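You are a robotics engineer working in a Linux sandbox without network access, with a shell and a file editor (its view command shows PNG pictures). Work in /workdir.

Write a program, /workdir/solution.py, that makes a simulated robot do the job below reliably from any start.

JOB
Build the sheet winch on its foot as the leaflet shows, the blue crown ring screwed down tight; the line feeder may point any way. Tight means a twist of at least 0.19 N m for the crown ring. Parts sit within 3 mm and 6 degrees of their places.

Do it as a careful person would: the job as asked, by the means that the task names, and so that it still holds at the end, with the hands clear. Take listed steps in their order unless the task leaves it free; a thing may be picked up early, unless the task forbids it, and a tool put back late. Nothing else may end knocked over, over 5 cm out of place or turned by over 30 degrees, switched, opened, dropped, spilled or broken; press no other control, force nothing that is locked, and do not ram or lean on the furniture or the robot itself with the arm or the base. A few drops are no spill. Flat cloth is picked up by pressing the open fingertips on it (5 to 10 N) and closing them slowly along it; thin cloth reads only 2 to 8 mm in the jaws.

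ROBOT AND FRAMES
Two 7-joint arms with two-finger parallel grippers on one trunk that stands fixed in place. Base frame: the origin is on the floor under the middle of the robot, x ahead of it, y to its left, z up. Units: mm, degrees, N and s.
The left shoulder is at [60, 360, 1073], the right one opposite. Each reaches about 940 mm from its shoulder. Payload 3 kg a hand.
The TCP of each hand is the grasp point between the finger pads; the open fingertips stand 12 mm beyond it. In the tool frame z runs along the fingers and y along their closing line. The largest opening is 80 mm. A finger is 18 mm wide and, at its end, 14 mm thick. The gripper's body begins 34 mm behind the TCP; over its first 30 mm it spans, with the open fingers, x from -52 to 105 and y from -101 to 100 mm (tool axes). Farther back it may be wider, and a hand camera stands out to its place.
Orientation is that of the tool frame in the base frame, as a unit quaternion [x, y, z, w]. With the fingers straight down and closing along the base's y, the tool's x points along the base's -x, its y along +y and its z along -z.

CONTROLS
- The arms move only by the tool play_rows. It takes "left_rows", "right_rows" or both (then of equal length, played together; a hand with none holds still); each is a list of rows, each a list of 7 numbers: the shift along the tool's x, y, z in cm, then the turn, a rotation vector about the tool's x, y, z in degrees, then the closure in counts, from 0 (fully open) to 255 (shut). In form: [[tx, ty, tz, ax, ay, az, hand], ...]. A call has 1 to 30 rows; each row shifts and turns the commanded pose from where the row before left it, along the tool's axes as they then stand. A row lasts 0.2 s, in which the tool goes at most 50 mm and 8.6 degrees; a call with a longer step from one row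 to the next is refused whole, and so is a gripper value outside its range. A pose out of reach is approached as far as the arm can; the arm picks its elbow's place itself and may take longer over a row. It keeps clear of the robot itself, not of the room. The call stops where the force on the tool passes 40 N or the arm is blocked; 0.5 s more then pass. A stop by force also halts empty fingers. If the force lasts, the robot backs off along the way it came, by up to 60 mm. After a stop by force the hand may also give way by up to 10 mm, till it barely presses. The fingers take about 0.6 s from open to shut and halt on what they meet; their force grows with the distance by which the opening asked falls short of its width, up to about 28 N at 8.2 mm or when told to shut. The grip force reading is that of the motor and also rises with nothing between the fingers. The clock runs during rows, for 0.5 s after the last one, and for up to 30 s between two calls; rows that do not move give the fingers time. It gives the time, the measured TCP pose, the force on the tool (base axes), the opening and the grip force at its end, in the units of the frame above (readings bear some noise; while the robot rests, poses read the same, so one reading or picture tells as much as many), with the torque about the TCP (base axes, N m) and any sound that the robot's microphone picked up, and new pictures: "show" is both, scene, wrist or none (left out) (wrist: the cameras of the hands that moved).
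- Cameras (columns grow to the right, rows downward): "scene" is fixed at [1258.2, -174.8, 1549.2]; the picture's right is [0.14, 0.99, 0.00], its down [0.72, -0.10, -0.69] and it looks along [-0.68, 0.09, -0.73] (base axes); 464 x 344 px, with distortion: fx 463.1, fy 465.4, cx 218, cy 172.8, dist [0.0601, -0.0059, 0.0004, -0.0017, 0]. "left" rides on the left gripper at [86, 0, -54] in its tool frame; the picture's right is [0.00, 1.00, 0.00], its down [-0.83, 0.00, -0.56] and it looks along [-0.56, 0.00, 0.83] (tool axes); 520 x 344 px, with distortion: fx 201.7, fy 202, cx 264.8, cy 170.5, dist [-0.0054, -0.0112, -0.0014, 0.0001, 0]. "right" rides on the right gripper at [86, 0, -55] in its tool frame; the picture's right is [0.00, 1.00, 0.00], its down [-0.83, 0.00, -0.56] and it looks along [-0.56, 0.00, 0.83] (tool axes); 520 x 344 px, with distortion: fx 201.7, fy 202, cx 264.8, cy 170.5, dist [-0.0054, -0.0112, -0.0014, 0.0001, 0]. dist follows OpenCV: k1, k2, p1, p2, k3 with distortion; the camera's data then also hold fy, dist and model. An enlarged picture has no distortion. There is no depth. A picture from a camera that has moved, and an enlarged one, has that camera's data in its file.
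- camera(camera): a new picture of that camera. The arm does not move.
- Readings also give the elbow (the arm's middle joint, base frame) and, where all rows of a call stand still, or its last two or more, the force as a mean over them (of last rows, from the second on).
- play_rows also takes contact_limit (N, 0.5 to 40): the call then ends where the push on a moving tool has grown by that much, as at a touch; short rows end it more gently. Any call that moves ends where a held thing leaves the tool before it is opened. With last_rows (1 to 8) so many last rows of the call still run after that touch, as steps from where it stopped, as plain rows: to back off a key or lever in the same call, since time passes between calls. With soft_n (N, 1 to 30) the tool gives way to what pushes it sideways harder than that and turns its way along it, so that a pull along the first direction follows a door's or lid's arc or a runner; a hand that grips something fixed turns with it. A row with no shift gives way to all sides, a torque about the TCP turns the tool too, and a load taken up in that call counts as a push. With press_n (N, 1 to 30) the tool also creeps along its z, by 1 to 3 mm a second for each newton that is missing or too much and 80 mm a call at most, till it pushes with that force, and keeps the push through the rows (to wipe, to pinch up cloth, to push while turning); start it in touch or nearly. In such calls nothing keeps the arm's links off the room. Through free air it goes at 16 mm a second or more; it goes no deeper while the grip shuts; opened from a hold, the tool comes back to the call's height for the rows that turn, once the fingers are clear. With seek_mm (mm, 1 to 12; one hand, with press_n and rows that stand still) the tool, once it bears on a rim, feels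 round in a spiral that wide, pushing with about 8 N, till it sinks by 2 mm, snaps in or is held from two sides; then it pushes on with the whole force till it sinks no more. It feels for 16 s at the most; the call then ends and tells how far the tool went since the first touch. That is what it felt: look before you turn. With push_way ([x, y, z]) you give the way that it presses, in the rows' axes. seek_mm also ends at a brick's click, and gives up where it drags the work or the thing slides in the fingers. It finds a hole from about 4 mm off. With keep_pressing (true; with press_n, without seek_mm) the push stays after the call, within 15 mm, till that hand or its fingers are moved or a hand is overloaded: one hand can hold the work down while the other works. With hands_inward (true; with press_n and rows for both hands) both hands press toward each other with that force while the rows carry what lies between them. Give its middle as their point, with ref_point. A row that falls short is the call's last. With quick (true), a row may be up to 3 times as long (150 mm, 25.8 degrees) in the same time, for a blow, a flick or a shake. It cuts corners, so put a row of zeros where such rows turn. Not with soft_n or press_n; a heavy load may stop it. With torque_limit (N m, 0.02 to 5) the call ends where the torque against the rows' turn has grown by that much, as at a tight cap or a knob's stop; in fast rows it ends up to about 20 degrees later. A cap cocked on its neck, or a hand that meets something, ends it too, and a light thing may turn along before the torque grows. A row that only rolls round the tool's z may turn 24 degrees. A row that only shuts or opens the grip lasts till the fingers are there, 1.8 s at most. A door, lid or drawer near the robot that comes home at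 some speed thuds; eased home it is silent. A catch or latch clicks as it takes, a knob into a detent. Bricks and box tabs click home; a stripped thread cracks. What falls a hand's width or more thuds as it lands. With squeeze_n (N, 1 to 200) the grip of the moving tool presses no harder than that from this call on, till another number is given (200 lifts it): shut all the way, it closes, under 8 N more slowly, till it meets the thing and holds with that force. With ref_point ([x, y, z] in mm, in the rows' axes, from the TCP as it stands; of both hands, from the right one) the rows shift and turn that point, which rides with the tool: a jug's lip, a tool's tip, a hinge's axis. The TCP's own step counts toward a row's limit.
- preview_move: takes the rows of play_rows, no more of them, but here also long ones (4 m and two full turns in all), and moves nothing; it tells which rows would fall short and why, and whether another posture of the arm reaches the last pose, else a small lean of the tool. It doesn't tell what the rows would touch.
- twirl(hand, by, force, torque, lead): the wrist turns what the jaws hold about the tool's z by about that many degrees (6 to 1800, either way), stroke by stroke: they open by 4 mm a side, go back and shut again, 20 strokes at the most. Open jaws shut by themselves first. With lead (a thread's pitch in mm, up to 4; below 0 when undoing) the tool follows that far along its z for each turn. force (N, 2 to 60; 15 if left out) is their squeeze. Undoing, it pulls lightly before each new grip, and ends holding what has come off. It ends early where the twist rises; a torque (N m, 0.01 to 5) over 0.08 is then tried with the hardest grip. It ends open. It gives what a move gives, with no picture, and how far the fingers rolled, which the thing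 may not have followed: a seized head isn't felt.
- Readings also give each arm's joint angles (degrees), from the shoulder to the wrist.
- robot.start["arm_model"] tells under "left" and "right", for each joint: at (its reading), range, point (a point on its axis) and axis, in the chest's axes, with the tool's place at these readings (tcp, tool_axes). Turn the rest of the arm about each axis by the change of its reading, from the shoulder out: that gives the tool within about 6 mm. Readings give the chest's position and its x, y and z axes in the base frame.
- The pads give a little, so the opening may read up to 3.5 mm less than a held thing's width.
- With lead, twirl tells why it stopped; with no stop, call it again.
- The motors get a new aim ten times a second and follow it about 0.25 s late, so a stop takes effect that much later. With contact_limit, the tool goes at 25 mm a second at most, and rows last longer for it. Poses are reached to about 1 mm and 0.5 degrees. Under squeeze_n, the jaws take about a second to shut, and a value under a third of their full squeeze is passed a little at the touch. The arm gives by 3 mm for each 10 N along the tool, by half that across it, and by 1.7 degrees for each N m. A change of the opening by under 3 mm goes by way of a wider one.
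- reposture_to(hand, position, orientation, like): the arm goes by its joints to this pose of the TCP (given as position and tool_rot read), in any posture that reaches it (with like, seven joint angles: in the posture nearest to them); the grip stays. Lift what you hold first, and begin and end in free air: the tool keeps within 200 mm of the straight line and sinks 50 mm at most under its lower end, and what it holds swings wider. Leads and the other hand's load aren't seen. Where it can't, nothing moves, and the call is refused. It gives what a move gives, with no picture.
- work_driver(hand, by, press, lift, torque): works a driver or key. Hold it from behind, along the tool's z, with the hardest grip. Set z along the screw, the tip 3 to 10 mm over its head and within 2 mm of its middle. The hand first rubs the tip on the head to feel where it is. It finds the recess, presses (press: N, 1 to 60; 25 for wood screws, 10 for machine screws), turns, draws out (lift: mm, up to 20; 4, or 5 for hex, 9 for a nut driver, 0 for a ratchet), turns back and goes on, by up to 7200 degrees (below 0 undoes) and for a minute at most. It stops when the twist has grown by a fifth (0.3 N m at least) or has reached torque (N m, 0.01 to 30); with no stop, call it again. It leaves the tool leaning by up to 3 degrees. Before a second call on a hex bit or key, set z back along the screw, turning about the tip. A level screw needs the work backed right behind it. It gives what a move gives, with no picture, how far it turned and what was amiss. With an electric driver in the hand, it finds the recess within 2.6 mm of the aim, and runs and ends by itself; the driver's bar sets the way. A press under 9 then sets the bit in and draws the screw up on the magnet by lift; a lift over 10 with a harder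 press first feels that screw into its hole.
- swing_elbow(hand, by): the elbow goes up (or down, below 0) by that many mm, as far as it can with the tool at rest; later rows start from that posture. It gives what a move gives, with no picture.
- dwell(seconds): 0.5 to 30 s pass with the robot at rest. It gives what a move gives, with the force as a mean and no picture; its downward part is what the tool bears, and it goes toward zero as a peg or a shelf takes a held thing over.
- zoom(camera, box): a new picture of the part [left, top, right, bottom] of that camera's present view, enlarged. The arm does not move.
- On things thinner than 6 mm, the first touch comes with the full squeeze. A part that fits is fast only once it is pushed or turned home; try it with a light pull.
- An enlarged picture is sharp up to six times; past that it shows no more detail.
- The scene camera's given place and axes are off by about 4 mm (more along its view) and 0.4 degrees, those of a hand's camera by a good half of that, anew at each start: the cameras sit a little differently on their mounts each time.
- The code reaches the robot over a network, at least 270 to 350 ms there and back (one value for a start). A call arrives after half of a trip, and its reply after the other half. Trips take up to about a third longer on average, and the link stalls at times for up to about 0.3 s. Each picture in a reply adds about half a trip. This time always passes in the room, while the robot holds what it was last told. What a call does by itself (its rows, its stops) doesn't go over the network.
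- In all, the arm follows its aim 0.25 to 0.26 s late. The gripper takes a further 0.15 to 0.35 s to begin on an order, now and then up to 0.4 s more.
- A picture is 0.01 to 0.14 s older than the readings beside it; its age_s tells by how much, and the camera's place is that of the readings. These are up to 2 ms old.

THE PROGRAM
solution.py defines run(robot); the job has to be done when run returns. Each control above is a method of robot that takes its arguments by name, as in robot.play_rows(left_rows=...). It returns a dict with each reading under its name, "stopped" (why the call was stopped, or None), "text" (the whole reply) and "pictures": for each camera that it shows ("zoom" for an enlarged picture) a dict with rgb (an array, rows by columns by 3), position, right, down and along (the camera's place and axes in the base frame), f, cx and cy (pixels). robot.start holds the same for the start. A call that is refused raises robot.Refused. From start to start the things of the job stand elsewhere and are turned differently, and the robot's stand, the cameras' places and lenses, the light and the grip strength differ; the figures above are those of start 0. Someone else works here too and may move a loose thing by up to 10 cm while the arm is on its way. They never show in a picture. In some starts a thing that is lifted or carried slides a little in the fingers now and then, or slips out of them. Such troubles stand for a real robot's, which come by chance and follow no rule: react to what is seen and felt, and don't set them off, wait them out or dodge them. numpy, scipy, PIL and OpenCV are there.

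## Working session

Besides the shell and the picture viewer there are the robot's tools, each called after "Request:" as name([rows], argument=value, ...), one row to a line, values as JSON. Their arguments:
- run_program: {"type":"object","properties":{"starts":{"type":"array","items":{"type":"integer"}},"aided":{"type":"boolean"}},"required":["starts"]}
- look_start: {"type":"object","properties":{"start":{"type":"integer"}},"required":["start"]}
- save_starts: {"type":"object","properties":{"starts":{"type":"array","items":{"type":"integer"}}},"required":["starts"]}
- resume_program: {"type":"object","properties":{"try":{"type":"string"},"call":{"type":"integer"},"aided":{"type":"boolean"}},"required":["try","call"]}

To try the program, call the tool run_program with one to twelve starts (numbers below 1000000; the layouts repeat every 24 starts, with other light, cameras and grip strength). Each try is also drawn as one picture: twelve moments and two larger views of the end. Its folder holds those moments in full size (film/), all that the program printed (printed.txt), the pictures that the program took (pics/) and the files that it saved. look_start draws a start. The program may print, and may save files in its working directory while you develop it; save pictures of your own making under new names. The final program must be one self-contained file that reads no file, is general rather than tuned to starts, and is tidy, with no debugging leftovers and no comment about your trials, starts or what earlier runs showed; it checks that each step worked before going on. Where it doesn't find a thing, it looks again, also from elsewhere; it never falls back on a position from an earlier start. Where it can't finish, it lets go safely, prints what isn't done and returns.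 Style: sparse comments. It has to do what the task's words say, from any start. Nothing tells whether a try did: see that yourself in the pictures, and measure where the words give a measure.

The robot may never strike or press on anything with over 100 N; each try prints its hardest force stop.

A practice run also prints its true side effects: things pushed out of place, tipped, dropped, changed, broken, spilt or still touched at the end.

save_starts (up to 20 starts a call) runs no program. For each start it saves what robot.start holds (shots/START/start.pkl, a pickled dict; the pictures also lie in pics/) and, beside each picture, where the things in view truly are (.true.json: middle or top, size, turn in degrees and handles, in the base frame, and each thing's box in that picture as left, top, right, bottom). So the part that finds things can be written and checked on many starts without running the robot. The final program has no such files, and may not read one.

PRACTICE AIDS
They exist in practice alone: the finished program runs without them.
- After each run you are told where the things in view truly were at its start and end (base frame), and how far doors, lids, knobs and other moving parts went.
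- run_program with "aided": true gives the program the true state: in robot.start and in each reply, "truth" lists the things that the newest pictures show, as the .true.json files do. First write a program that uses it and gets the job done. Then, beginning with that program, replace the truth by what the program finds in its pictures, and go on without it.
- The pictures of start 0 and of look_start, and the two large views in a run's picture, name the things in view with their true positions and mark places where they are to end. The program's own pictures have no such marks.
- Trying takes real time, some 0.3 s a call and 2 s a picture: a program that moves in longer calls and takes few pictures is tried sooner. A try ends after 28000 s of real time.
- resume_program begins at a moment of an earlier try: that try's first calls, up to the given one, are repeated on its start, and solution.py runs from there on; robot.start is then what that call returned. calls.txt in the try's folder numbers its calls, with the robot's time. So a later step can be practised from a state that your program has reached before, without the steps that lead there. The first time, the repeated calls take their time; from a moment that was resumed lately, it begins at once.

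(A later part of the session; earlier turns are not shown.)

```bash
cd /workdir; ls -lat runs | head -6; ls runs/025* 2>/dev/null | head -20; df -h /workdir /tmp | cat; free -m; ps aux --sort=-%mem | head -5 | cut -c1-160; python3 -c "
import importlib.util as u,os
os.chdir('/tmp')
s=u.spec_from_file_location('s','/workdir/solution.py'); m=u.module_from_spec(s); import sys; sys.modules['s']=m; s.loader.exec_module(m); print('loads', m.run)"
```

```text
total 484
drwxr-xr-x  4 agent agent  4096 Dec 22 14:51 025_start59
drwxr-xr-x  4 agent agent  4096 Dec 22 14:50 025_start48
drwxr-xr-x  4 agent agent  4096 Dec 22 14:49 025_start41
drwxr-xr-x  4 agent agent  4096 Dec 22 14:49 025_start43
drwxr-xr-x  4 agent agent  4096 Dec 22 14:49 025_start40
runs/025_start39:
joints.txt
log.txt
ov001.jpg
ov001.pkl
ov002.jpg
ov002.pkl
ov003.jpg
ov003.pkl
ov004.jpg
ov004.pkl
ov005.jpg
ov005.pkl
ov006.jpg
ov006.pkl
ov007.jpg
ov007.pkl
ov008.jpg
ov008.pkl
ov009.jpg
Filesystem      Size  Used Avail Use% Mounted on
/dev/vda        252G  5.3G   76G   7% /
/dev/vda        252G  5.3G   76G   7% /
               total        used        free      shared  buff/cache   available
Mem:            3984         283        3789          13          72        3701
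Swap:              0           0           0
USER       PID %CPU %MEM    VSZ   RSS TTY      STAT START   TIME COMMAND
root         1  0.6  0.3  65556 13272 ?        S<Ll 11:59   1:09 /process_api --firecracker-init --addr 0.0.0.0:2024 --max-ws-buffer-size 32768 --block-local-co
agent     8322  0.0  0.1   7112  4228 ?        R    15:05   0:00 ps aux --sort=-%mem
agent     8324  0.0  0.0   7696  3320 ?        S    15:05   0:00 cut -c1-160
loads <function run at 0x7f8b55828360>
```

```bash
cd /workdir; for s in 53 39 50 55 58 42 40 41 43 48 49 59; do echo "== $s $(stat -c %y runs/025_start$s/log.txt 2>/dev/null| cut -c12-19) $(ls runs/025_start$s | grep -v '^ov' | tr '\n' ' ')"; tail -2 runs/025_start$s/log.txt 2>/dev/null | sed -E 's/ +/ /g' | cut -c1-170; done; dmesg 2>/dev/null | tail -5
```

```text
== 53 13:57:26 joints.txt log.txt pics printed.txt solution.py 
 313.9 #155 > insert left, Goal 
 313.9 #155 > hover left, Goal 
== 39 13:52:10 joints.txt log.txt pics printed.txt solution.py 
 282.2 #159 newness [826.9 36.8 737. ] 0.53
 282.2 #159 > views changed spot@[826.9 36.8 737. ] tilt0 m0.00, 62.17 
== 50 13:51:33 joints.txt log.txt pics printed.txt solution.py 
 212.2 #115 > survey 
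 217.6 #118 fingers 80 -> 80.2 [ 508.7 -140. 1087.4][-0. -0. 22.] F [-0.1 -0. -0.2]
== 55 14:49:51 joints.txt log.txt pics printed.txt solution.py 
 274.8 #151 > advance 
 274.8 #151 > take tailing jaw@[838.4 54.9 725. ] tilt0 m0.52, pick(left w44 play10 [836.2 55.9 758.9][156. 0. 20.] c5) 
== 58 13:51:33 joints.txt log.txt pics printed.txt solution.py 
 200.4 #114 < seated False cpu0
 200.4 #114 > survey 
== 42 13:52:07 joints.txt log.txt pics printed.txt solution.py 
 288.9 #163 ~ ov026 gear@[566.4 264.8 725. ] tilt0 m0.47 moved [-0. 0.3 0. ]
 288.9 #163 < study (gear@[566.4 264.8 725. ] tilt0 m0.47) cpu0
== 40 14:49:50 joints.txt log.txt pics printed.txt solution.py 
 232.3 #133 < hover ([573.7 100.4 747. ][132. 0. 180.], 0.00) cpu333
 232.3 #133 > lower right, [573.7 100.4 747. ][132. 0. 180.], 17, 0.00 
== 41 14:49:50 joints.txt log.txt pics printed.txt solution.py 
 259.4 #151 < hover ([573.5 49.5 747. ][-138. 0. -180.], 0.00) cpu323
 259.4 #151 > lower left, [573.5 49.5 747. ][-138. 0. -180.], 17, 0.00 
== 43 14:49:50 joints.txt log.txt pics printed.txt solution.py 
 278.9 #159 < hover ([573.4 150.3 747. ][-135. 0. -180.], 0.00) cpu314
 278.9 #159 > lower left, [573.4 150.3 747. ][-135. 0. -180.], 17, 0.00 
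== 48 14:50:53 joints.txt log.txt pics printed.txt solution.py 
 202.9 #134 < recover None cpu418
 202.9 #134 > advance 
== 49 13:51:29 joints.txt log.txt pics printed.txt solution.py 
 208.1 #128 > views changed spot@[634.1 -62.8 737. ] tilt0 m0.00, 85.78 
 222.4 #134 < views (Picture, Picture, Picture) cpu0
== 59 14:51:03 joints.txt log.txt pics printed.txt solution.py 
 218.3 #135 > advance 
 218.3 #135 > take drive shaft@[623.1 -31.5 743.9] tilt88 m0.66, pick(left w14 play5 [722.4 33.6 755.7][31. 18. 33.] c19) 
```

```bash
cd /workdir; ls; ls dev; ls runs | tail -30; wc dev/p*.py; cat dev/t43.py; free -m; ps aux --sort=-rss | head -8
```

```text
dev
joints.txt
log.txt
pics
runs
shots
solution.py
start0
tmp
__pycache__
build.sh
collect.py
data.py
debug.py
debug_base.py
ed.py
fault.json
lg.sh
lib0.py
lib1.py
mont.py
old
p1_base.py
p2_shapes.py
p3_vision.py
p4_arm.py
p5_plan.py
p6_job.py
rl.py
t1.py
t10.py
t11.py
t12.py
t13.py
t14.py
t15.py
t16.py
t17.py
t18.py
t19.py
t2.py
t20.py
t20b.py
t21.py
t22.py
t23.py
t24.py
t25.py
t26.py
t27.py
t28.py
t29.py
t3.py
t30.py
t31.py
t32.py
t33.py
t34.py
t35.py
t36.py
t37.py
t38.py
t39.py
t4.py
t40.py
t41.py
t42.py
t43.py
t5.py
t6.py
t7.py
t8.py
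t9.py
v2
v3
v5
vt.py
023_start16
023_start17
023_start18
023_start19
023_start7
023_start8
024_start24
024_start25
024_start26
024_start27
024_start28
024_start29
024_start30
024_start31
024_start32
024_start33
024_start34
024_start35
025_start39
025_start40
025_start41
025_start42
025_start43
025_start48
025_start49
025_start50
025_start53
025_start55
025_start58
025_start59
   75   233  2213 dev/p1_base.py
  240  1536 11512 dev/p2_shapes.py
  379  2300 19679 dev/p3_vision.py
  177  1037  9285 dev/p4_arm.py
  249  1698 12648 dev/p5_plan.py
  571  3428 29881 dev/p6_job.py
 1691 10232 85218 total
# peak memory of a replayed survey
import resource
exec(open('/workdir/dev/rl.py').read())
for f in ('p4_arm','p5_plan','p6_job'): exec(compile(open('/workdir/dev/%s.py'%f).read(),f,'exec'))
rss('import')
r=Run(sys.argv[1]); ns=r.calls('> survey')
class R: pass
rb=R(); rb.start=pickle.load(open('/workdir/shots/0/start.pkl','rb'))
class B(Builder):
    k=0
    def look_over(s,shift):
        n=[z for z in r.zooms if z>ns[s.k]]; s.k+=1
        P=[r.pic(z) for z in n[:30]]; P=[p for p in P if p.pose[2,3]>1150][:24]; rss('pics'); return dict(enumerate(P))
    def find_foot(s,P):
        Overhead(P,(650,0),520).find(FOOT,standing(np.arange(0,180,3)),4,[]); s.foot=r.foot
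        for a in s.arms: a.foot=r.foot
        rss('foot'); return True
    def study(s,g,m=0): return [g]
    def views(s,*a): return []
    def find_surroundings(s,o): x=Builder.find_surroundings(s,o); rss('around'); return x
    def find_moved(s,news): rss('news'); x=Builder.find_moved(s,news); rss('moved')
b=B(rb); b.survey(); rss('survey'); print([(t.kind.name[-4:],*t.place[:2].round().astype(int).tolist(),round(t.match,2)) for t in b.around+b.loose])
if len(sys.argv)>2:
    b.loose=[t for t in b.loose if t.kind is not SHAFT]
    try: b.survey()
    except IndexError: pass
    rss('survey 2')
               total        used        free      shared  buff/cache   available
Mem:            3984         356        3563          13         296        3628
Swap:              0           0           0
USER       PID %CPU %MEM    VSZ   RSS TTY      STAT START   TIME COMMAND
root         1  0.6  0.3  65552 13272 ?        S<Ll 11:59   1:09 /process_api --firecracker-init --addr 0.0.0.0:2024 --max-ws-buffer-size 32768 --block-local-connections --log-vsock-port 5002 --control-vsock-port 5001 --listen-vsock-port 2024 --tcp-readiness-only --auth-required
agent     8627  0.0  0.1   7112  4220 ?        R    15:07   0:00 ps aux --sort=-rss
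agent     1225  0.0  0.0   5776  3260 ?        Ss   12:01   0:00 bash /dev/fd/3
agent     8628  0.0  0.0   7696  3236 ?        S    15:07   0:00 head -8
agent     8616  0.0  0.0   5776  2996 ?        S    15:07   0:00 bash /dev/fd/3
agent     8617  0.0  0.0   5516  2700 ?        S    15:07   0:00 bash /dev/fd/3
```

```bash
cd /workdir; cat dev/p1_base.py dev/p2_shapes.py
```

```text
"""Builds the sheet winch on its foot, in the leaflet's order, and screws the crown ring tight."""
from copy import copy
from dataclasses import dataclass, field
from functools import lru_cache, partial
from itertools import islice, product

import cv2
import numpy as np
from scipy.spatial.transform import Rotation

DOWN = np.diag([-1.0, 1.0, -1.0])
UP = np.array([0.0, 0.0, 1.0])


class Trouble(Exception):
    """A step did not work."""


# ---------------------------------------------------------------- frames

def frame(position=(0, 0, 0), axes=np.eye(3)):
    position, axes = np.asarray(position, float), np.asarray(axes, float)
    out = np.zeros(np.broadcast_shapes(position.shape[:-1], axes.shape[:-2]) + (4, 4))
    out[..., :3, :3], out[..., :3, 3], out[..., 3, 3] = axes, position, 1
    return out


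def spin(vector):
    """Rotation matrices of rotation vectors in degrees."""
    vector = np.asarray(vector, float)
    return Rotation.from_rotvec(vector.reshape(-1, 3), degrees=True).as_matrix().reshape(vector.shape + (3,))


def turn(axis, degrees):
    return frame(axes=spin(np.multiply.outer(degrees, np.eye(3)["xyz".index(axis)])))


def rotation_vector(axes):
    return Rotation.from_matrix(axes).as_rotvec(degrees=True)


def inverse(pose):
    return np.linalg.inv(pose)


def apply(pose, points):
    return points @ np.swapaxes(pose[..., :3, :3], -1, -2) + pose[..., None, :3, 3]


def shifted(pose, by):
    return frame(by) @ pose


def norm(vectors):
    return np.linalg.norm(vectors, axis=-1)


def unit(vectors):
    return vectors / np.maximum(norm(vectors), 1e-9)[..., None]


def grid(*axes):
    return np.stack(np.meshgrid(*axes, indexing="ij"), -1).reshape(-1, len(axes)).astype(float)


def tool_pose(position, angles):
    """Angles: yaw about the vertical, lean of the closing line, tilt about it (camera side up)."""
    angles = np.asarray(angles, float)
    axes = Rotation.from_euler("ZXY", angles.reshape(-1, 3) * [-1, 1, 1], degrees=True).as_matrix()
    return frame(position, DOWN @ axes.reshape(angles.shape + (3,)))


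def slant(pose):
    """Angle of a frame's z axis from the vertical."""
    return np.degrees(np.arccos(np.clip(pose[..., 2, 2], -1, 1)))


# ---------------------------------------------------------------- shapes

def beyond(*gaps):
    """Signed distance from a solid, given the gaps to its pairs of faces."""
    return np.sqrt(sum(np.maximum(gap, 0) ** 2 for gap in gaps)) + np.minimum(np.maximum.reduce(gaps), 0)


def circle(radius, z, x=0, y=0, count=25):
    angles = np.linspace(0, 2 * np.pi, count)
    return np.c_[x + radius * np.cos(angles), y + radius * np.sin(angles), np.full(count, z)]


def strokes(line, weight):
    """Rows of middle, direction and weight for the pieces of a polyline."""
    return np.c_[(line[1:] + line[:-1]) / 2, unit(np.diff(line, axis=0)), np.full(len(line) - 1, weight)]


def straight(start, end, weight):
    return strokes(np.linspace(start, end, int(np.clip(norm(end - start) / 3, 3, 24))), weight)


@dataclass
class Tube:
    inner: float
    outer: float
    low: float
    high: float
    x: float = 0
    y: float = 0

    def distance(self, points):
        radius = np.hypot(points[..., 0] - self.x, points[..., 1] - self.y)
        across = np.maximum(radius - self.outer, self.inner - radius) if self.inner else radius - self.outer
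        return beyond(across, np.maximum(self.low - points[..., 2], points[..., 2] - self.high))

    def edges(self, eye):
        near, far = (self.high, self.low) if eye[2] > self.low else (self.low, self.high)
        centre, out = np.array([self.x, self.y, 0]), []
        for radius in filter(None, (self.inner, self.outer)):
            count = int(np.clip(2.4 * radius, 25, 65))
            out += [strokes(circle(radius, near, self.x, self.y, count), 1),
                    strokes(circle(radius, far, self.x, self.y, count), FAINT)]
        way = (eye - centre)[:2]
        if norm(way) > self.outer:
            for angle in np.arctan2(way[1], way[0]) + np.arccos(self.outer / norm(way)) * np.array([-1, 1]):
                side = centre + self.outer * np.array([np.cos(angle), np.sin(angle), 0])
                out.append(straight(side + near * UP, side + far * UP, FAINT))
        return np.vstack(out)

    def gleams(self, eye):
        """Lines of light and shade along a shiny rod."""
        angles = np.arctan2(eye[1], eye[0]) + np.arcsin(np.linspace(-0.75, 0.75, 7))
        sides = self.outer * np.c_[np.cos(angles), np.sin(angles), 0 * angles]
        return np.vstack([straight(side + (self.low + 1) * UP, side + (self.high - 1) * UP, 0.6) for side in sides])


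class Box:
    def __init__(self, xs, ys, zs, pose=np.eye(4)):
        spans = np.array([xs, ys, zs], float)
        self.half = np.ptp(spans, axis=1) / 2
        self.pose = pose @ frame(spans.mean(1))
        self.seen_from = {}

    def distance(self, points):
        return beyond(*np.moveaxis(np.abs((points - self.pose[:3, 3]) @ self.pose[:3, :3]) - self.half, -1, 0))

    def edges(self, eye):
        up = np.sign((eye - self.pose[:3, 3]) @ self.pose[:3, 2] + self.half[2])
        if up not in self.seen_from:
            signs = grid([-1, 1], [-1, 1], [-1, 1])
            corners = apply(self.pose, signs * self.half)
            self.seen_from[up] = np.vstack([
                straight(corners[i], corners[j], 1 if signs[i, 2] == signs[j, 2] == up else FAINT)
                for i in range(8) for j in range(i) if np.sum(signs[i] != signs[j]) == 1])
        return self.seen_from[up]

    def balls(self, radius):
        """Rows of centre and radius for balls that fill the box."""
        spans = [np.linspace(-h, h, int(np.ceil(1.3 * h / radius)) + 1) for h in np.maximum(self.half - radius, 0)]
        centres = apply(self.pose, grid(*spans))
        return np.c_[centres, np.full(len(centres), radius)]


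@dataclass(eq=False)
class Kind:
    """A shape, with z up from its underside.

    `colours` bounds the log ratios red/green, blue/green and own/surrounding brightness at the points `face`.
    `bulk` holds solids that are in the way but show no sure edges; `holes` are cut out of it all.
    """
    name: str
    solids: list
    radius: float = 0
    height: float = 0
    face: np.ndarray = None
    colours: list = None
    bulk: list = field(default_factory=list)
    holes: list = field(default_factory=list)

    def distance(self, points):
        outside = np.minimum.reduce([solid.distance(points) for solid in self.solids + self.bulk])
        return np.maximum.reduce([outside, *(-hole.distance(points) for hole in self.holes)])

    def edges(self, eye):
        return np.vstack([solid.edges(eye) for solid in self.solids])


@dataclass(eq=False)
class Thing:
    kind: Kind
    pose: np.ndarray
    match: float = 0

    @property
    def place(self):
        return self.pose[:3, 3]

    @property
    def lying(self):
        return abs(self.pose[2, 2]) < 0.6

    @property
    def centre(self):
        rim = self.rim()
        return (rim.max(0) + rim.min(0)) / 2

    def rim(self):
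        """Points on all its edges."""
        return apply(self.pose, self.edges(self.place + 9000 * UP)[:, :3])

    def edges(self, eye, held=False):
        """Rows of middle, direction and weight, in its own frame."""
        eye = apply(inverse(self.pose), eye[None])[0]
        edges = self.kind.edges(eye)
        if self.lying and self.kind in PARTS or held and self.kind is PIN:
            edges[:, 6] = 1
        if self.lying and self.kind in RODS and not held:
            edges[np.abs(edges[:, 5]) > 0.9, 6] = 2.7
            edges = np.vstack([edges, self.kind.solids[0].gleams(eye)])
        return edges

    def face(self):
        """Points where it shows its colour."""
        if self.lying and self.kind in PARTS and self.kind is not FEEDER:
            axis = np.outer(np.linspace(0.15, 0.85, 12), self.kind.height * UP)
            return apply(self.pose, axis) + 0.6 * self.kind.radius * UP
        return apply(self.pose, self.kind.face)

    def distance(self, points, limit):
        """Signed distance of points, cut off at `limit`."""
        local = (points - self.place) @ self.pose[:3, :3]
        near = np.maximum(np.abs(local[..., 0]), np.abs(local[..., 1])) < self.kind.radius + limit
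        near &= local[..., 2] < self.kind.height + limit
        out = np.full(near.shape, limit, float)
        if near.any():
            out[near] = np.minimum(self.kind.distance(local[near]), out[near])
        return out


class Pads:
    """The edges of the finger pads that the hand's camera sees."""
    ENDS = np.array([[9, 1, 9, 9, 13, 9], [9, 9.3, -5, 9, 9.3, 8], [9, 14.1, -5, 9, 14.1, 8], [9, 1, -6, 9, 9, -6],
                     [-9, 1, -6, -9, 8, -6], [-8, 0, -6, 8, 0, -6], [-8, 8.2, -6, 8, 8.2, -6], [9, 0, -6, 9, 0, 1]])

    def __init__(self, opening):
        ends = self.ENDS.reshape(-1, 2, 3) + [0, opening / 2, 0]
        self.lines = np.vstack([strokes(np.linspace(*pair, 9) * [1, sign, 1], 1) for pair in ends for sign in (-1, 1)])

    def edges(self, eye):
        return self.lines


def finger_boxes(opening):
    """Boxes of the fingers in the tool frame, each with the radius of its corners."""
    return [(Box((-width, width), sign * (opening / 2 + np.array([0, thickness])), span), radius) for sign in (-1, 1)
            for width, thickness, span, radius in ((9, 14, (-5, 12), 3), (10, 20, (-15, -3), 5), (11, 26, (-36, -13), 7))]


BODY_BOXES = [(Box((-19, 19), (-101, 101), (-105, -34)), 13), (Box((-26, 26), (-86, 86), (-108, -80)), 14),
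              (Box((-32, 32), (-44, 44), (-108, -72)), 18), (Box((-52, -19), (-17, 17), (-82, -45)), 8),
              (Box((79, 103), (-12, 12), (-80, -52)), 6), (Box((30, 80), (-6, 6), (-100, -70)), 6),
              (Box((-46, 46), (-46, 46), (-200, -106)), 30), (Box((-36, 36), (-92, 92), (-165, -104)), 16)]
TABLE = 725.0
FAINT = 0.3
GREY, ANY, ORANGE = [(-0.13, 0.12), (-0.14, 0.13)], [(-9, 9)], [(0.05, 0.55), (-1.1, -0.25)]
PIN = Kind("gear pin", [Tube(0, 5, 1.1, 26.3)], 5, 27, circle(2, 27), [(-0.08, 0.08), (-0.07, 0.1)] + ANY)
GEAR = Kind("gear", [Tube(5.4, 18.8, 0, 14.3), Tube(5.4, 6.3, 0, 14.3)], 19, 14, circle(11, 14), ORANGE + ANY)
THRUST = Kind("thrust ring", [Tube(13.4, 25, 0, 8)], 25, 8, circle(19, 8), GREY + [(0.15, 9)])
CAGE = Kind("roller cage", [Tube(14, 19.2, 0, 22)], 20, 22, circle(16.5, 22), GREY + [(-9, 0.1)])
SPACER = Kind("bearing spacer", [Tube(13.5, 18.5, 0, 10)], 18.5, 10, circle(16, 10), [(0.5, 9)] + ANY + ANY)
DRUM = Kind("drum", [Tube(0, 62, 0, 27), Tube(20.3, 28.1, 44, 80)], 63, 80, circle(24, 80), GREY + ANY,
            [Tube(0, 50, 20, 35), Tube(0, 38, 20, 42)])
JAW = Kind("tailing jaw", [Tube(13.6, 38, 0, 18), Tube(13.6, 21.7, 18, 26.7)], 38, 27, circle(30, 18), GREY + [(-9, 0)])
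FEEDER = Kind("line feeder", [Tube(13.5, 21, 0, 8), Box((20, 46.8), (-6.2, 6.2), (3, 8)),
                              Box((41.5, 46.8), (-6.2, 6.2), (-22, 3))], 47, 8, circle(17, 8), [(-0.15, 0.2), (-0.25, 0.13)] + ANY)
FEEDER_RING = Kind("feeder ring", FEEDER.solids[:1], 21, 8, FEEDER.face, FEEDER.colours)
SHAFT = Kind("drive shaft", [Tube(0, 7, 0, 126), Tube(0, 10.2, 126, 140)], 10.5, 140, circle(8.5, 140), GREY + ANY)
CROWN = Kind("crown ring", [Tube(13.5, 23.1, 0, 18)], 24, 18, circle(18, 18), [(-9, -0.2), (0.1, 9)] + ANY)
PARTS = (DRUM, JAW, CROWN, SPACER, THRUST, GEAR, FEEDER, CAGE, SHAFT, PIN)
RODS = (PIN, SHAFT)
REVERSIBLE = (CROWN, SPACER, THRUST, GEAR, CAGE, PIN)
FOOT = Kind("foot", [Box((-94.5, 94.5), (-84.4, 84.4), (0, 10.5)), Tube(0, 61.7, 11.5, 22), Tube(0, 13, 41, 147),
                     Tube(8.1, 11.9, 147, 148.2), *[Tube(0, 6.2, 21.9, 22, x) for x in (-37, 37)]],
            95, 148, circle(52, 22), ORANGE + ANY,
            [Box((-93, 93), (-83, 83), (0, 12)), Tube(0, 16, 22, 41), *[Tube(0, 9, 0, 18, x, y) for x, y in grid([-81, 81], [-70, 70])]],
            [Tube(0, 6.5, 12, 30, x) for x in (-37, 37)])
BLOCK = Kind("parts block", [Box((-110, 110), (-28, 28), (0, 19)), Tube(0, 20.8, 19, 40.5, 70.5), Tube(0, 11, 40.5, 46.5, 70.5),
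                             *[Tube(0, 5.6, 18.9, 19, x) for x in (-85, -40)]], 110, 47, circle(20, 19, -15), ORANGE + ANY,
             holes=[Tube(0, 6.5, 4, 30, x) for x in (-85, -40)])
PUMP = Kind("pump housing", [Tube(0, 61.5, 0, 5), Tube(0, 34, 5, 21), Tube(7.7, 10.5, 21, 55.5)], 85, 56, circle(42, 5), GREY + ANY,
            [Tube(70, 84, 0, 22)])
SPOT = Kind("changed spot", [Tube(0, 20, -6, 6)], 20, 6, circle(8, 0))
LEAN = frame([0, -2, 1]) @ turn("x", 60.6)
LEAFLET = Kind("leaflet", [Box((-210, 210), (0, 300), (-3, 0), LEAN)], 900, 1500, apply(LEAN, grid(np.arange(-195, 200, 15), [20, 45], [0])),
               [(-0.05, 0.15), (-0.3, 0)] + ANY,
               [Box((-210, 800), (0, 300), (-100, -2), LEAN), Box((-900, 900), (240, 500), (0, 1500))])
# Heights of the bench, the foot's plate, the parts block and the foot's flange.
LEVELS = np.array([0, 12, 19, 22])


def overturn(kind):
    return frame(kind.height * UP) @ turn("x", 180.0)


def side_pitch(kind):
    return 88.5 if kind is SHAFT else 90


def standing(yaws=(0,)):
    return frame(TABLE * UP) @ turn("z", np.array(yaws, float))


def laid(kind, pitch, yaws, lifts=(0,), spun=0):
    """Poses of a part that is spun about its axis, pitched and yawed, over the origin and `lifts` above the bench."""
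    pose = turn("y", float(pitch)) @ turn("z", float(spun))
    rim = np.vstack([Thing(kind, pose).rim(), apply(pose, np.outer([0, kind.height], UP))])
    pose = shifted(pose, -np.r_[(rim.max(0) + rim.min(0))[:2] / 2, rim[:, 2].min()])
    return np.array([frame((TABLE + lift) * UP) @ turn("z", yaw) @ pose for yaw, lift in grid(yaws, lifts)])
```

```bash
cd /workdir; cat dev/p3_vision.py
```

```text
# ---------------------------------------------------------------- pictures

CAMERA = frame([85.6, 0, -54.6], spin([0, -34.2, 0]) @ spin([0, 0, 90]))
CONTRASTS = np.array([[0.5, 0.7, 0.4], [6, -6, 0], [1, 1, -2]])


def gradients(rgb, sigma):
    """Products of the colour gradient's x and y, summed over the contrasts."""
    tone = cv2.GaussianBlur(cv2.transform(np.log(rgb.astype(np.float32) + 20), CONTRASTS), (0, 0), sigma)
    gx, gy = (cv2.Sobel(tone, -1, dx, 1 - dx, scale=sigma / 8) for dx in (1, 0))
    return [np.einsum("ijk,ijk->ij", a, b) for a, b in ((gx, gx), (gy, gy), (gx, gy))]


def edge_field(rgb, sigma):
    """Colour gradient at twice its angle, scaled so that any clean edge peaks near 1."""
    xx, yy, xy = gradients(rgb, sigma)
    peak = cv2.dilate(xx + yy, np.ones((2 * round(1.5 * sigma) + 1,) * 2)) + 0.06 ** 2
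    return np.dstack([(xx - yy) / peak, 2 * xy / peak])


def edge_pattern(ways):
    """What the edge field holds on edges that run these ways."""
    x, y = unit(ways).T
    return np.c_[y * y - x * x, -2 * x * y].astype(np.float32)


def sample(image, pixels):
    return cv2.remap(image, pixels.astype(np.float32), None, cv2.INTER_LINEAR, borderMode=cv2.BORDER_REFLECT)


def hidden(points, eye, things):
    steps = np.minimum(np.cumsum(np.linspace(1.2, 10, 44)), norm(eye - points)[:, None])
    rays = points[:, None] + steps[..., None] * unit(eye - points)[:, None]
    return sum((thing.distance(rays, 1).min(1) < -0.15 for thing in things), np.zeros(len(points))) > 0


class Picture:
    def __init__(self, data, arm):
        self.arm, self.rgb, self.holding = arm, data["rgb"], bool(arm.held)
        self.given = frame(data["position"], np.c_[data["right"], data["down"], data["along"]])
        self.lens = np.array([[data["f"], 0, data["cx"]], [0, data["f"], data["cy"]], [0, 0, 1]])
        self.tool = self.given @ inverse(CAMERA)
        self.pads = Thing(Pads(80 * (1 - arm.closure / 255)), self.tool)
        self.hand = Thing(Kind("hand", [box for box, _ in finger_boxes(arm.opening)], 101, 12), self.tool)
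        self.fields = {}

    @property
    def pose(self):
        return self.given @ self.arm.mount_error

    def pixels(self, local):
        return self.lens[:2, 2] + self.lens[0, 0] * local[..., :2] / np.maximum(local[..., 2:], 1)

    def project(self, points):
        return self.pixels(apply(inverse(self.pose), points))

    def covers(self, points):
        pixels = self.project(points)
        return np.all((pixels > 3) & (pixels < np.array(self.rgb.shape[1::-1]) - 4), axis=-1)

    def field(self, blur):
        level = int(np.clip(round(np.log2(max(blur, 0.1)) + 1), 0, 5))
        if level not in self.fields:
            self.fields[level] = (cv2.GaussianBlur(self.field(0), (0, 0), 2.0 ** (level - 1)) if level
                                  else edge_field(self.rgb, 1.2))
        return self.fields[level]

    def ground(self, origin=(0, 0)):
        """The map from millimetres on the bench to pixels."""
        return self.lens @ (inverse(self.pose) @ frame([*origin, TABLE]))[:3, [0, 1, 3]]

    def news(self, earlier):
        """A copy that keeps only the edges which an earlier picture from the same place lacks."""
        old = cv2.warpPerspective(earlier.rgb, earlier.ground() @ inverse(self.ground()), self.rgb.shape[1::-1],
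                                  flags=cv2.INTER_LINEAR | cv2.WARP_INVERSE_MAP, borderMode=cv2.BORDER_REPLICATE)
        now, then = (np.sqrt(sum(gradients(rgb, 1.2)[:2])) for rgb in (self.rgb, old))
        gain = np.maximum(now - 1.5 * cv2.dilate(then, np.ones((3, 3))), 0)[..., None]
        return self.with_field(self.field(0) * gain / (gain + 0.03)).without([self.hand, earlier.hand])

    def without(self, things):
        """A copy that lacks the edges on and round these things."""
        keep = np.ones(self.rgb.shape[:2], np.uint8)
        for thing in things:
            for solid in thing.kind.solids:
                hull = cv2.convexHull(self.project(apply(thing.pose, solid.edges(9000 * UP)[:, :3])).astype(np.int32))
                cv2.fillConvexPoly(keep, hull, 0)
                cv2.polylines(keep, [hull], True, 0, 10)
        return self.with_field(self.field(0) * keep[..., None])

    def with_field(self, edges):
        picture = copy(self)
        picture.fields = {0: edges}
        return picture


class Outline:
    """The edges of a thing that a picture should show."""

    def __init__(self, picture, thing, screens=()):
        self.picture = picture
        eye = picture.pose[:3, 3]
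        edges = thing.edges(eye, picture.holding)
        edges = edges[picture.covers(apply(thing.pose, edges[:, :3]))]
        edges = edges[~hidden(apply(thing.pose, edges[:, :3]), eye, screens)]
        # Teeth make a poor circle, so less is asked of a gear.
        self.points, self.weight = edges[:, :3], edges[:, 6].sum() * (0.8 if thing.kind is GEAR else 1)
        ends = [picture.project(apply(thing.pose, self.points + share * edges[:, 3:6])) for share in (0, 1)]
        self.pattern = edge_pattern(ends[1] - ends[0]) * edges[:, 6:].astype(np.float32)
        self.scale = picture.lens[0, 0] / norm(thing.place - eye)

    def thinned(self, count):
        """Keeps about so many points."""
        every = 1 + len(self.points) // count
        self.points, self.pattern = self.points[::every], every * self.pattern[::every]
        return self

    def score(self, poses, blur=0, mounts=None):
        camera = self.picture.pose if mounts is None else self.picture.given @ mounts
        local = apply((inverse(camera) @ poses).astype(np.float32), self.points.astype(np.float32))
        seen = sample(self.picture.field(blur * self.scale), self.picture.pixels(local))
        return seen.reshape(len(seen), -1) @ self.pattern.ravel()


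def outlines(pictures, thing, others=()):
    rim = thing.rim()
    lines = [Outline(picture, thing, [thing, picture.hand, *others]) for picture in pictures
             if picture.covers(rim).sum() > 8]
    return [line for line in lines if line.weight > 8]


def climb(score, spread, blur, rounds, count):
    """Cross-entropy search round zero for the highest score(values, blur); the blur shrinks as it goes."""
    random = np.random.default_rng(0)
    free = np.flatnonzero(spread)
    mean, cover = np.zeros(len(free)), np.diag(np.square(spread, dtype=float)[free])
    values, bound = np.zeros((count, len(spread))), 3 * np.asarray(spread)[free]
    for width in np.geomspace(blur, 0.1, rounds):
        values[:, free] = np.clip(random.multivariate_normal(mean, cover, count), -bound, bound)
        values[0, free] = mean
        best = values[np.argsort(-score(values, width))[:count // 8]][:, free]
        cover = 0.3 * cover + 0.7 * (best - mean).T @ (best - mean) / len(best)
        mean = best.mean(0)
    values[0, free] = mean
    return values[0]


def nudge(values):
    return frame(values[..., :3], spin(values[..., 3:6]))


def refine(thing, pictures, spread, others=(), about=None, rounds=10):
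    """Fits a thing's edges, shifting and turning it in the frame `about` by some `spread` (mm, degrees)."""
    about = frame(thing.centre) if about is None else about
    lines = outlines(pictures, thing, others)
    if not lines:
        return Thing(thing.kind, thing.pose)
    weight, start = sum(line.weight for line in lines), inverse(about) @ thing.pose
    spread = np.array(spread, float)

    def score(values, blur):
        poses = about @ nudge(values) @ start
        return (sum(line.score(poses, blur) for line in lines) / weight
                - 0.001 * np.sum((values / np.maximum(spread, 1e-6)) ** 2, 1))

    values = climb(score, spread, 0.6 * spread[:3].max(), rounds, 40 * np.count_nonzero(spread))
    pose = about @ nudge(values) @ start
    return Thing(thing.kind, pose, float(sum(line.score(pose[None])[0] for line in lines) / weight))


def calibrate(arm, foot, pictures, finger_pictures):
    """Fits the camera's place on its mount and the foot's place together."""
    fingers = [Outline(picture, picture.pads) for picture in finger_pictures]
    spread = np.array([2.5, 2.5, 2.5, 0.3, 0.3, 0.3, 3, 3, 0, 0, 0, 2])
    for share in (1, 0.3):
        lines = outlines(pictures, foot)
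        weight, mount = sum(line.weight for line in lines), arm.mount_error
        before = np.r_[mount[:3, 3], rotation_vector(mount[:3, :3])]

        def score(values, blur):
            poses, mounts = foot.pose @ nudge(values[:, 6:]), nudge(before + values[:, :6])
            return (sum(line.score(poses, blur, mounts) for line in lines) / weight
                    + sum(line.score(line.picture.pads.pose, blur, mounts) / line.weight for line in fingers) / 6
                    - 0.001 * np.sum(((before + values[:, :6]) / spread[:6]) ** 2, 1))

        values = climb(score, share * spread, 2.5 * share, 20, 300)
        arm.mount_error = nudge(before + values[:6])
        foot = Thing(foot.kind, foot.pose @ nudge(values[6:]), float(sum(
            line.score(foot.pose @ nudge(values[None, 6:]))[0] for line in lines) / weight))
    return foot


def off_colour(thing, pictures, others=()):
    """How far the colour of a thing's face lies outside the bounds of its kind."""
    face = thing.face()
    around = np.vstack([circle(min(thing.kind.radius, 90) + gap, TABLE, *thing.place[:2]) for gap in (12, 25, 40)])
    found = []
    for picture in pictures:
        shown = picture.covers(face)
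        if shown.sum() > 8:
            shown &= ~hidden(face + UP, picture.pose[:3, 3], [picture.hand, *others])
        if shown.sum() > 8:
            own, table = (np.median(np.log(sample(picture.rgb, picture.project(points)[None])[0] + 10.0), axis=0)
                          for points in (face[shown], around))
            found.append([own[0] - own[1], own[2] - own[1], (own - table).mean()])
    if not found:
        return 1.0
    colour = np.median(found, axis=0)
    return float(np.abs(colour - np.clip(colour, *np.transpose(thing.kind.colours))) @ [1, 1, 0.4])


def sunk(thing, others):
    """Whether a thing would take up the room of another."""
    rim = thing.rim()
    rim = np.vstack([rim, (rim + rim.mean(0)) / 2])
    return any(np.mean(other.distance(rim, 1) < -1.5) > 0.1 for other in others)


def clashes(thing, others):
    return any(norm((thing.place - other.place)[:2]) < 11 for other in others) or sunk(thing, others)


class Overhead:
    """The edges in several views, laid over each other on level planes with cells of 2 mm."""

    def __init__(self, pictures, centre, half):
        self.pictures, self.corner, self.size = pictures, np.array(centre[:2]) - half, half
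        self.views, self.planes = {}, {}
        for picture in pictures:
            warp = picture.ground(self.corner - 0.5)
            layers = np.dstack([picture.rgb, np.pad(np.full(np.array(picture.rgb.shape[:2]) - 6, 1, np.uint8), 3)])
            layers = cv2.warpPerspective(layers, warp, (2 * half, 2 * half), borderMode=cv2.BORDER_REPLICATE,
                                         flags=cv2.INTER_LINEAR | cv2.WARP_INVERSE_MAP)
            left, top, width, height = cv2.boundingRect(layers[..., 3].copy())
            if min(width, height) > 8:
                window = np.s_[top:top + height, left:left + width]
                field = np.zeros((2 * half, 2 * half, 3), np.float32)
                field[window] = np.dstack([edge_field(layers[window][..., :3], 1.0), np.ones((height, width))])
                field[window] *= layers[window][..., 3:]
                eye = tuple(picture.pose[:3, 3].round())
                self.views[eye] = self.views.get(eye, 0) + cv2.resize(field, (half, half), interpolation=cv2.INTER_AREA)
        for field in self.views.values():
            field /= np.maximum(field[..., 2:], 1)

    def plane(self, z):
        z = 3 * round(z / 3)
        if z not in self.planes:
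            total = np.zeros((self.size, self.size, 3), np.float32)
            for eye, field in self.views.items():
                scale = (eye[2] - TABLE) / (eye[2] - z)
                warp = np.c_[scale * np.eye(2), (1 - scale) * (eye[:2] - self.corner) / 2]
                total += cv2.warpAffine(field, warp, total.shape[:2], flags=cv2.INTER_LINEAR | cv2.WARP_INVERSE_MAP)
            self.planes[z] = [total[..., i] / (total[..., 2] + 0.5) for i in (0, 1)]
        return self.planes[z]

    def search(self, kind, rests, count):
        """The best places for a kind of thing that lies in one of these poses, shifted along the table."""
        best, which = np.zeros((self.size, self.size), np.float32), np.zeros((self.size, self.size), int)
        for index, rest in enumerate(rests):
            edges = Thing(kind, rest).edges(9000 * UP)
            points = apply(rest, edges[:, :3])
            keep = np.flatnonzero((edges[:, 6] == 1) & (points[:, 2] < TABLE + 150))
            keep = keep[~hidden(points[keep], 9000 * UP, [Thing(kind, rest)])]
            keep = keep[::1 + len(keep) // 70]
            total = np.zeros_like(best)
            for point, pattern in zip(points[keep], edge_pattern(edges[keep, 3:6] @ rest[:2, :3].T)):
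                shift = np.round(point[1::-1] / 2).astype(int)
                source, target = (tuple(slice(max(s, 0), max(self.size + min(s, 0), 0)) for s in way) for way in (shift, -shift))
                for plane, share in zip(self.plane(point[2]), pattern):
                    cv2.scaleAdd(plane[source], float(share / len(keep)), total[target], total[target])
            which[total > best] = index
            best = np.maximum(best, total)
        peaks = np.argwhere((best == cv2.dilate(best, np.ones((9, 9)))) & (best > 0.03))
        peaks = peaks[np.argsort(-best[tuple(peaks.T)])[:count]]
        return [Thing(kind, shifted(rests[which[row, column]], [*self.corner + 2 * np.array([column, row]), 0]),
                      float(best[row, column])) for row, column in peaks]

    def find(self, kind, rests, count, others, plausible=lambda guess: True):
        """Up to `count` fits for a kind of thing, the surest first."""
        guesses = (guess for guess in self.search(FEEDER_RING if kind is FEEDER else kind, rests, 80)
                   if plausible(guess) and not clashes(Thing(guess.kind, shifted(guess.pose, 8 * UP * (kind is FEEDER))), others)
                   and off_colour(guess, self.pictures, others) < 0.12)
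        fits = [fit_feeder(guess, self.pictures, others, 6) if kind is FEEDER else
                refine(guess, self.pictures, [2, 2, 0, 0, 0, yaw_spread(guess)], others, rounds=6)
                for guess in islice(guesses, count)]
        found = []
        for fit in sorted(fits, key=lambda fit: 2 * off_colour(fit, self.pictures, others) - fit.match):
            if fit.match > 0.2 and not clashes(fit, found):
                found.append(fit)
        return found


def newness(spots, news):
    """For each spot, how many new edges lie round it."""
    total = np.zeros(len(spots))
    for picture in news:
        shown = picture.covers(spots)
        columns, rows = picture.project(spots[shown]).astype(int).T
        total[shown] += cv2.GaussianBlur(norm(picture.field(0)), (0, 0), 8)[rows, columns]
    return total


def hunt(kind, spot, views, news, others):
    """The best fit for a part that may lie any way near a spot, or None."""
    shape = FEEDER_RING if kind is FEEDER else kind
    size = np.hypot(shape.radius, shape.height / 2)
    step, reach, angle = np.clip(size / 9, 2.5, 6), 16 + 0.8 * size, np.clip(400 / size, 6, 15)
    lifts = max(spot[2] - TABLE - 30, 0) + np.arange(0, 36, 7)
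    offsets = grid(np.arange(-reach, reach, step), np.arange(-reach, reach, step), lifts) + spot * [1, 1, 0]
    guesses = []
    for pitch in range(0, 127, 9) if kind is SHAFT else range(0, 181 if kind in (JAW, DRUM) else 91, 15):
        for rest in laid(shape, pitch, circling(1 + int(360 / angle * np.sin(np.radians(pitch))))):
            lines = [line.thinned(70) for line in outlines(views + news, Thing(shape, shifted(rest, offsets.mean(0))))]
            poses = shifted(rest, offsets)
            scores = sum((line.score(poses, 0.6 * step) for line in lines), np.zeros(len(poses)))
            guesses.append(Thing(shape, poses[scores.argmax()], scores.max() / sum([line.weight for line in lines], 1)))
    guesses.sort(key=lambda guess: -guess.match)
    fits = [(fit_feeder if kind is FEEDER else fit_round)(guess, views, others) for guess in guesses[:6]]
    found = []
    for fit in fits:
        if fit.match > 0.25 and not sunk(fit, others) and off_colour(fit, views, others) < 0.15:
            new = refine(fit, news, [0.5, 0.5, 0, 0, 0, 0], others, rounds=4).match
            afloat = min(abs(gap_under(fit.rim(), others)), 10)
            found += [Thing(kind, fit.pose, fit.match + new - 0.01 * afloat)] * (new > 0.14 or fit.match > 0.45)
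    return max(found, key=lambda fit: fit.match, default=None)


def yaw_spread(thing):
    if thing.kind in PARTS and slant(thing.pose) < 1:
        return 0
    return min(100 / norm(thing.rim() - thing.centre).max(), 6)


def circling(count):
    return np.arange(count) * 360 / count


RING_RESTS = np.concatenate([laid(FEEDER_RING, pitch, circling(count), np.arange(0, 42 - pitch / 2, 6))
                             for pitch, count in ((0, 1), (20, 8), (36, 12))])


def fit_round(guess, pictures, others):
    """Fits a round part in any pose, but prefers one that is flat or on its side on a level face."""
    kind = guess.kind
    free = guess
    for share in (1, 0.4):
        free = refine(free, pictures, share * np.r_[2, 2, 3, np.full(3, min(200 / kind.height, 7))], others)
    axis = free.pose[:3, 2] * (np.sign(free.pose[2, 2]) if kind in REVERSIBLE else 1)
    yaw, pitch = np.degrees([np.arctan2(axis[1], axis[0]), np.arccos(np.clip(axis[2], -1, 1))])
    lift = free.rim()[:, 2].min() - TABLE
    level = LEVELS[np.abs(LEVELS - lift).argmin()]
    free, flat = (Thing(kind, shifted(laid(kind, angle, [yaw], [z])[0], free.centre * [1, 1, 0]), free.match)
                  for angle, z in ((pitch, max(lift, 0)), ((0, side_pitch(kind), 180)[round(pitch / 90)], level)))
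    flat = refine(flat, pictures, [1.5, 1.5, 0, 0, 0, yaw_spread(flat) / 2], others)
    return flat if flat.match > free.match - 0.06 and gap_under(flat.rim(), others) > -2.5 else free


def fit_feeder(guess, pictures, others, rounds=10):
    """Fits the feeder's ring, then finds the arm and the leg that belong to it, either way up."""
    ring = guess.pose if guess.pose[2, 2] > 0 else guess.pose @ overturn(FEEDER)
    ring = refine(Thing(FEEDER_RING, ring), pictures, [2, 2, 3, 7, 7, 7 * guess.lying], others, rounds=rounds)
    bar = Kind("bar", FEEDER.solids[1:2], 47, 8)
    starts = [guess.pose] * (guess.kind is FEEDER)
    for face in (np.eye(4), overturn(FEEDER)):
        poses = ring.pose @ turn("z", circling(60)) @ face
        scores = np.zeros(len(poses))
        for first in range(0, len(poses), 5):
            for line in outlines(pictures, Thing(bar, poses[first + 2]), [ring]):
                scores[first:first + 5] += line.score(poses[first:first + 5], 1)
        starts.append(poses[scores.argmax()])
    fits = [refine(Thing(FEEDER, pose), pictures, [1, 1, 1, 3, 3, 4], others, frame(pose[:3, 3]), rounds) for pose in starts]
    end = grid([42, 46], [-6, 6], [-22, 8])
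    return max(fits, key=lambda fit: fit.match - 0.01 * min(abs(gap_under(apply(fit.pose, end), others)), 10))


def gap_under(points, others):
    """Least gap between these points and what could bear them."""
    return min(points[:, 2].min() - TABLE, *(other.distance(points, 30).min() for other in others))
```

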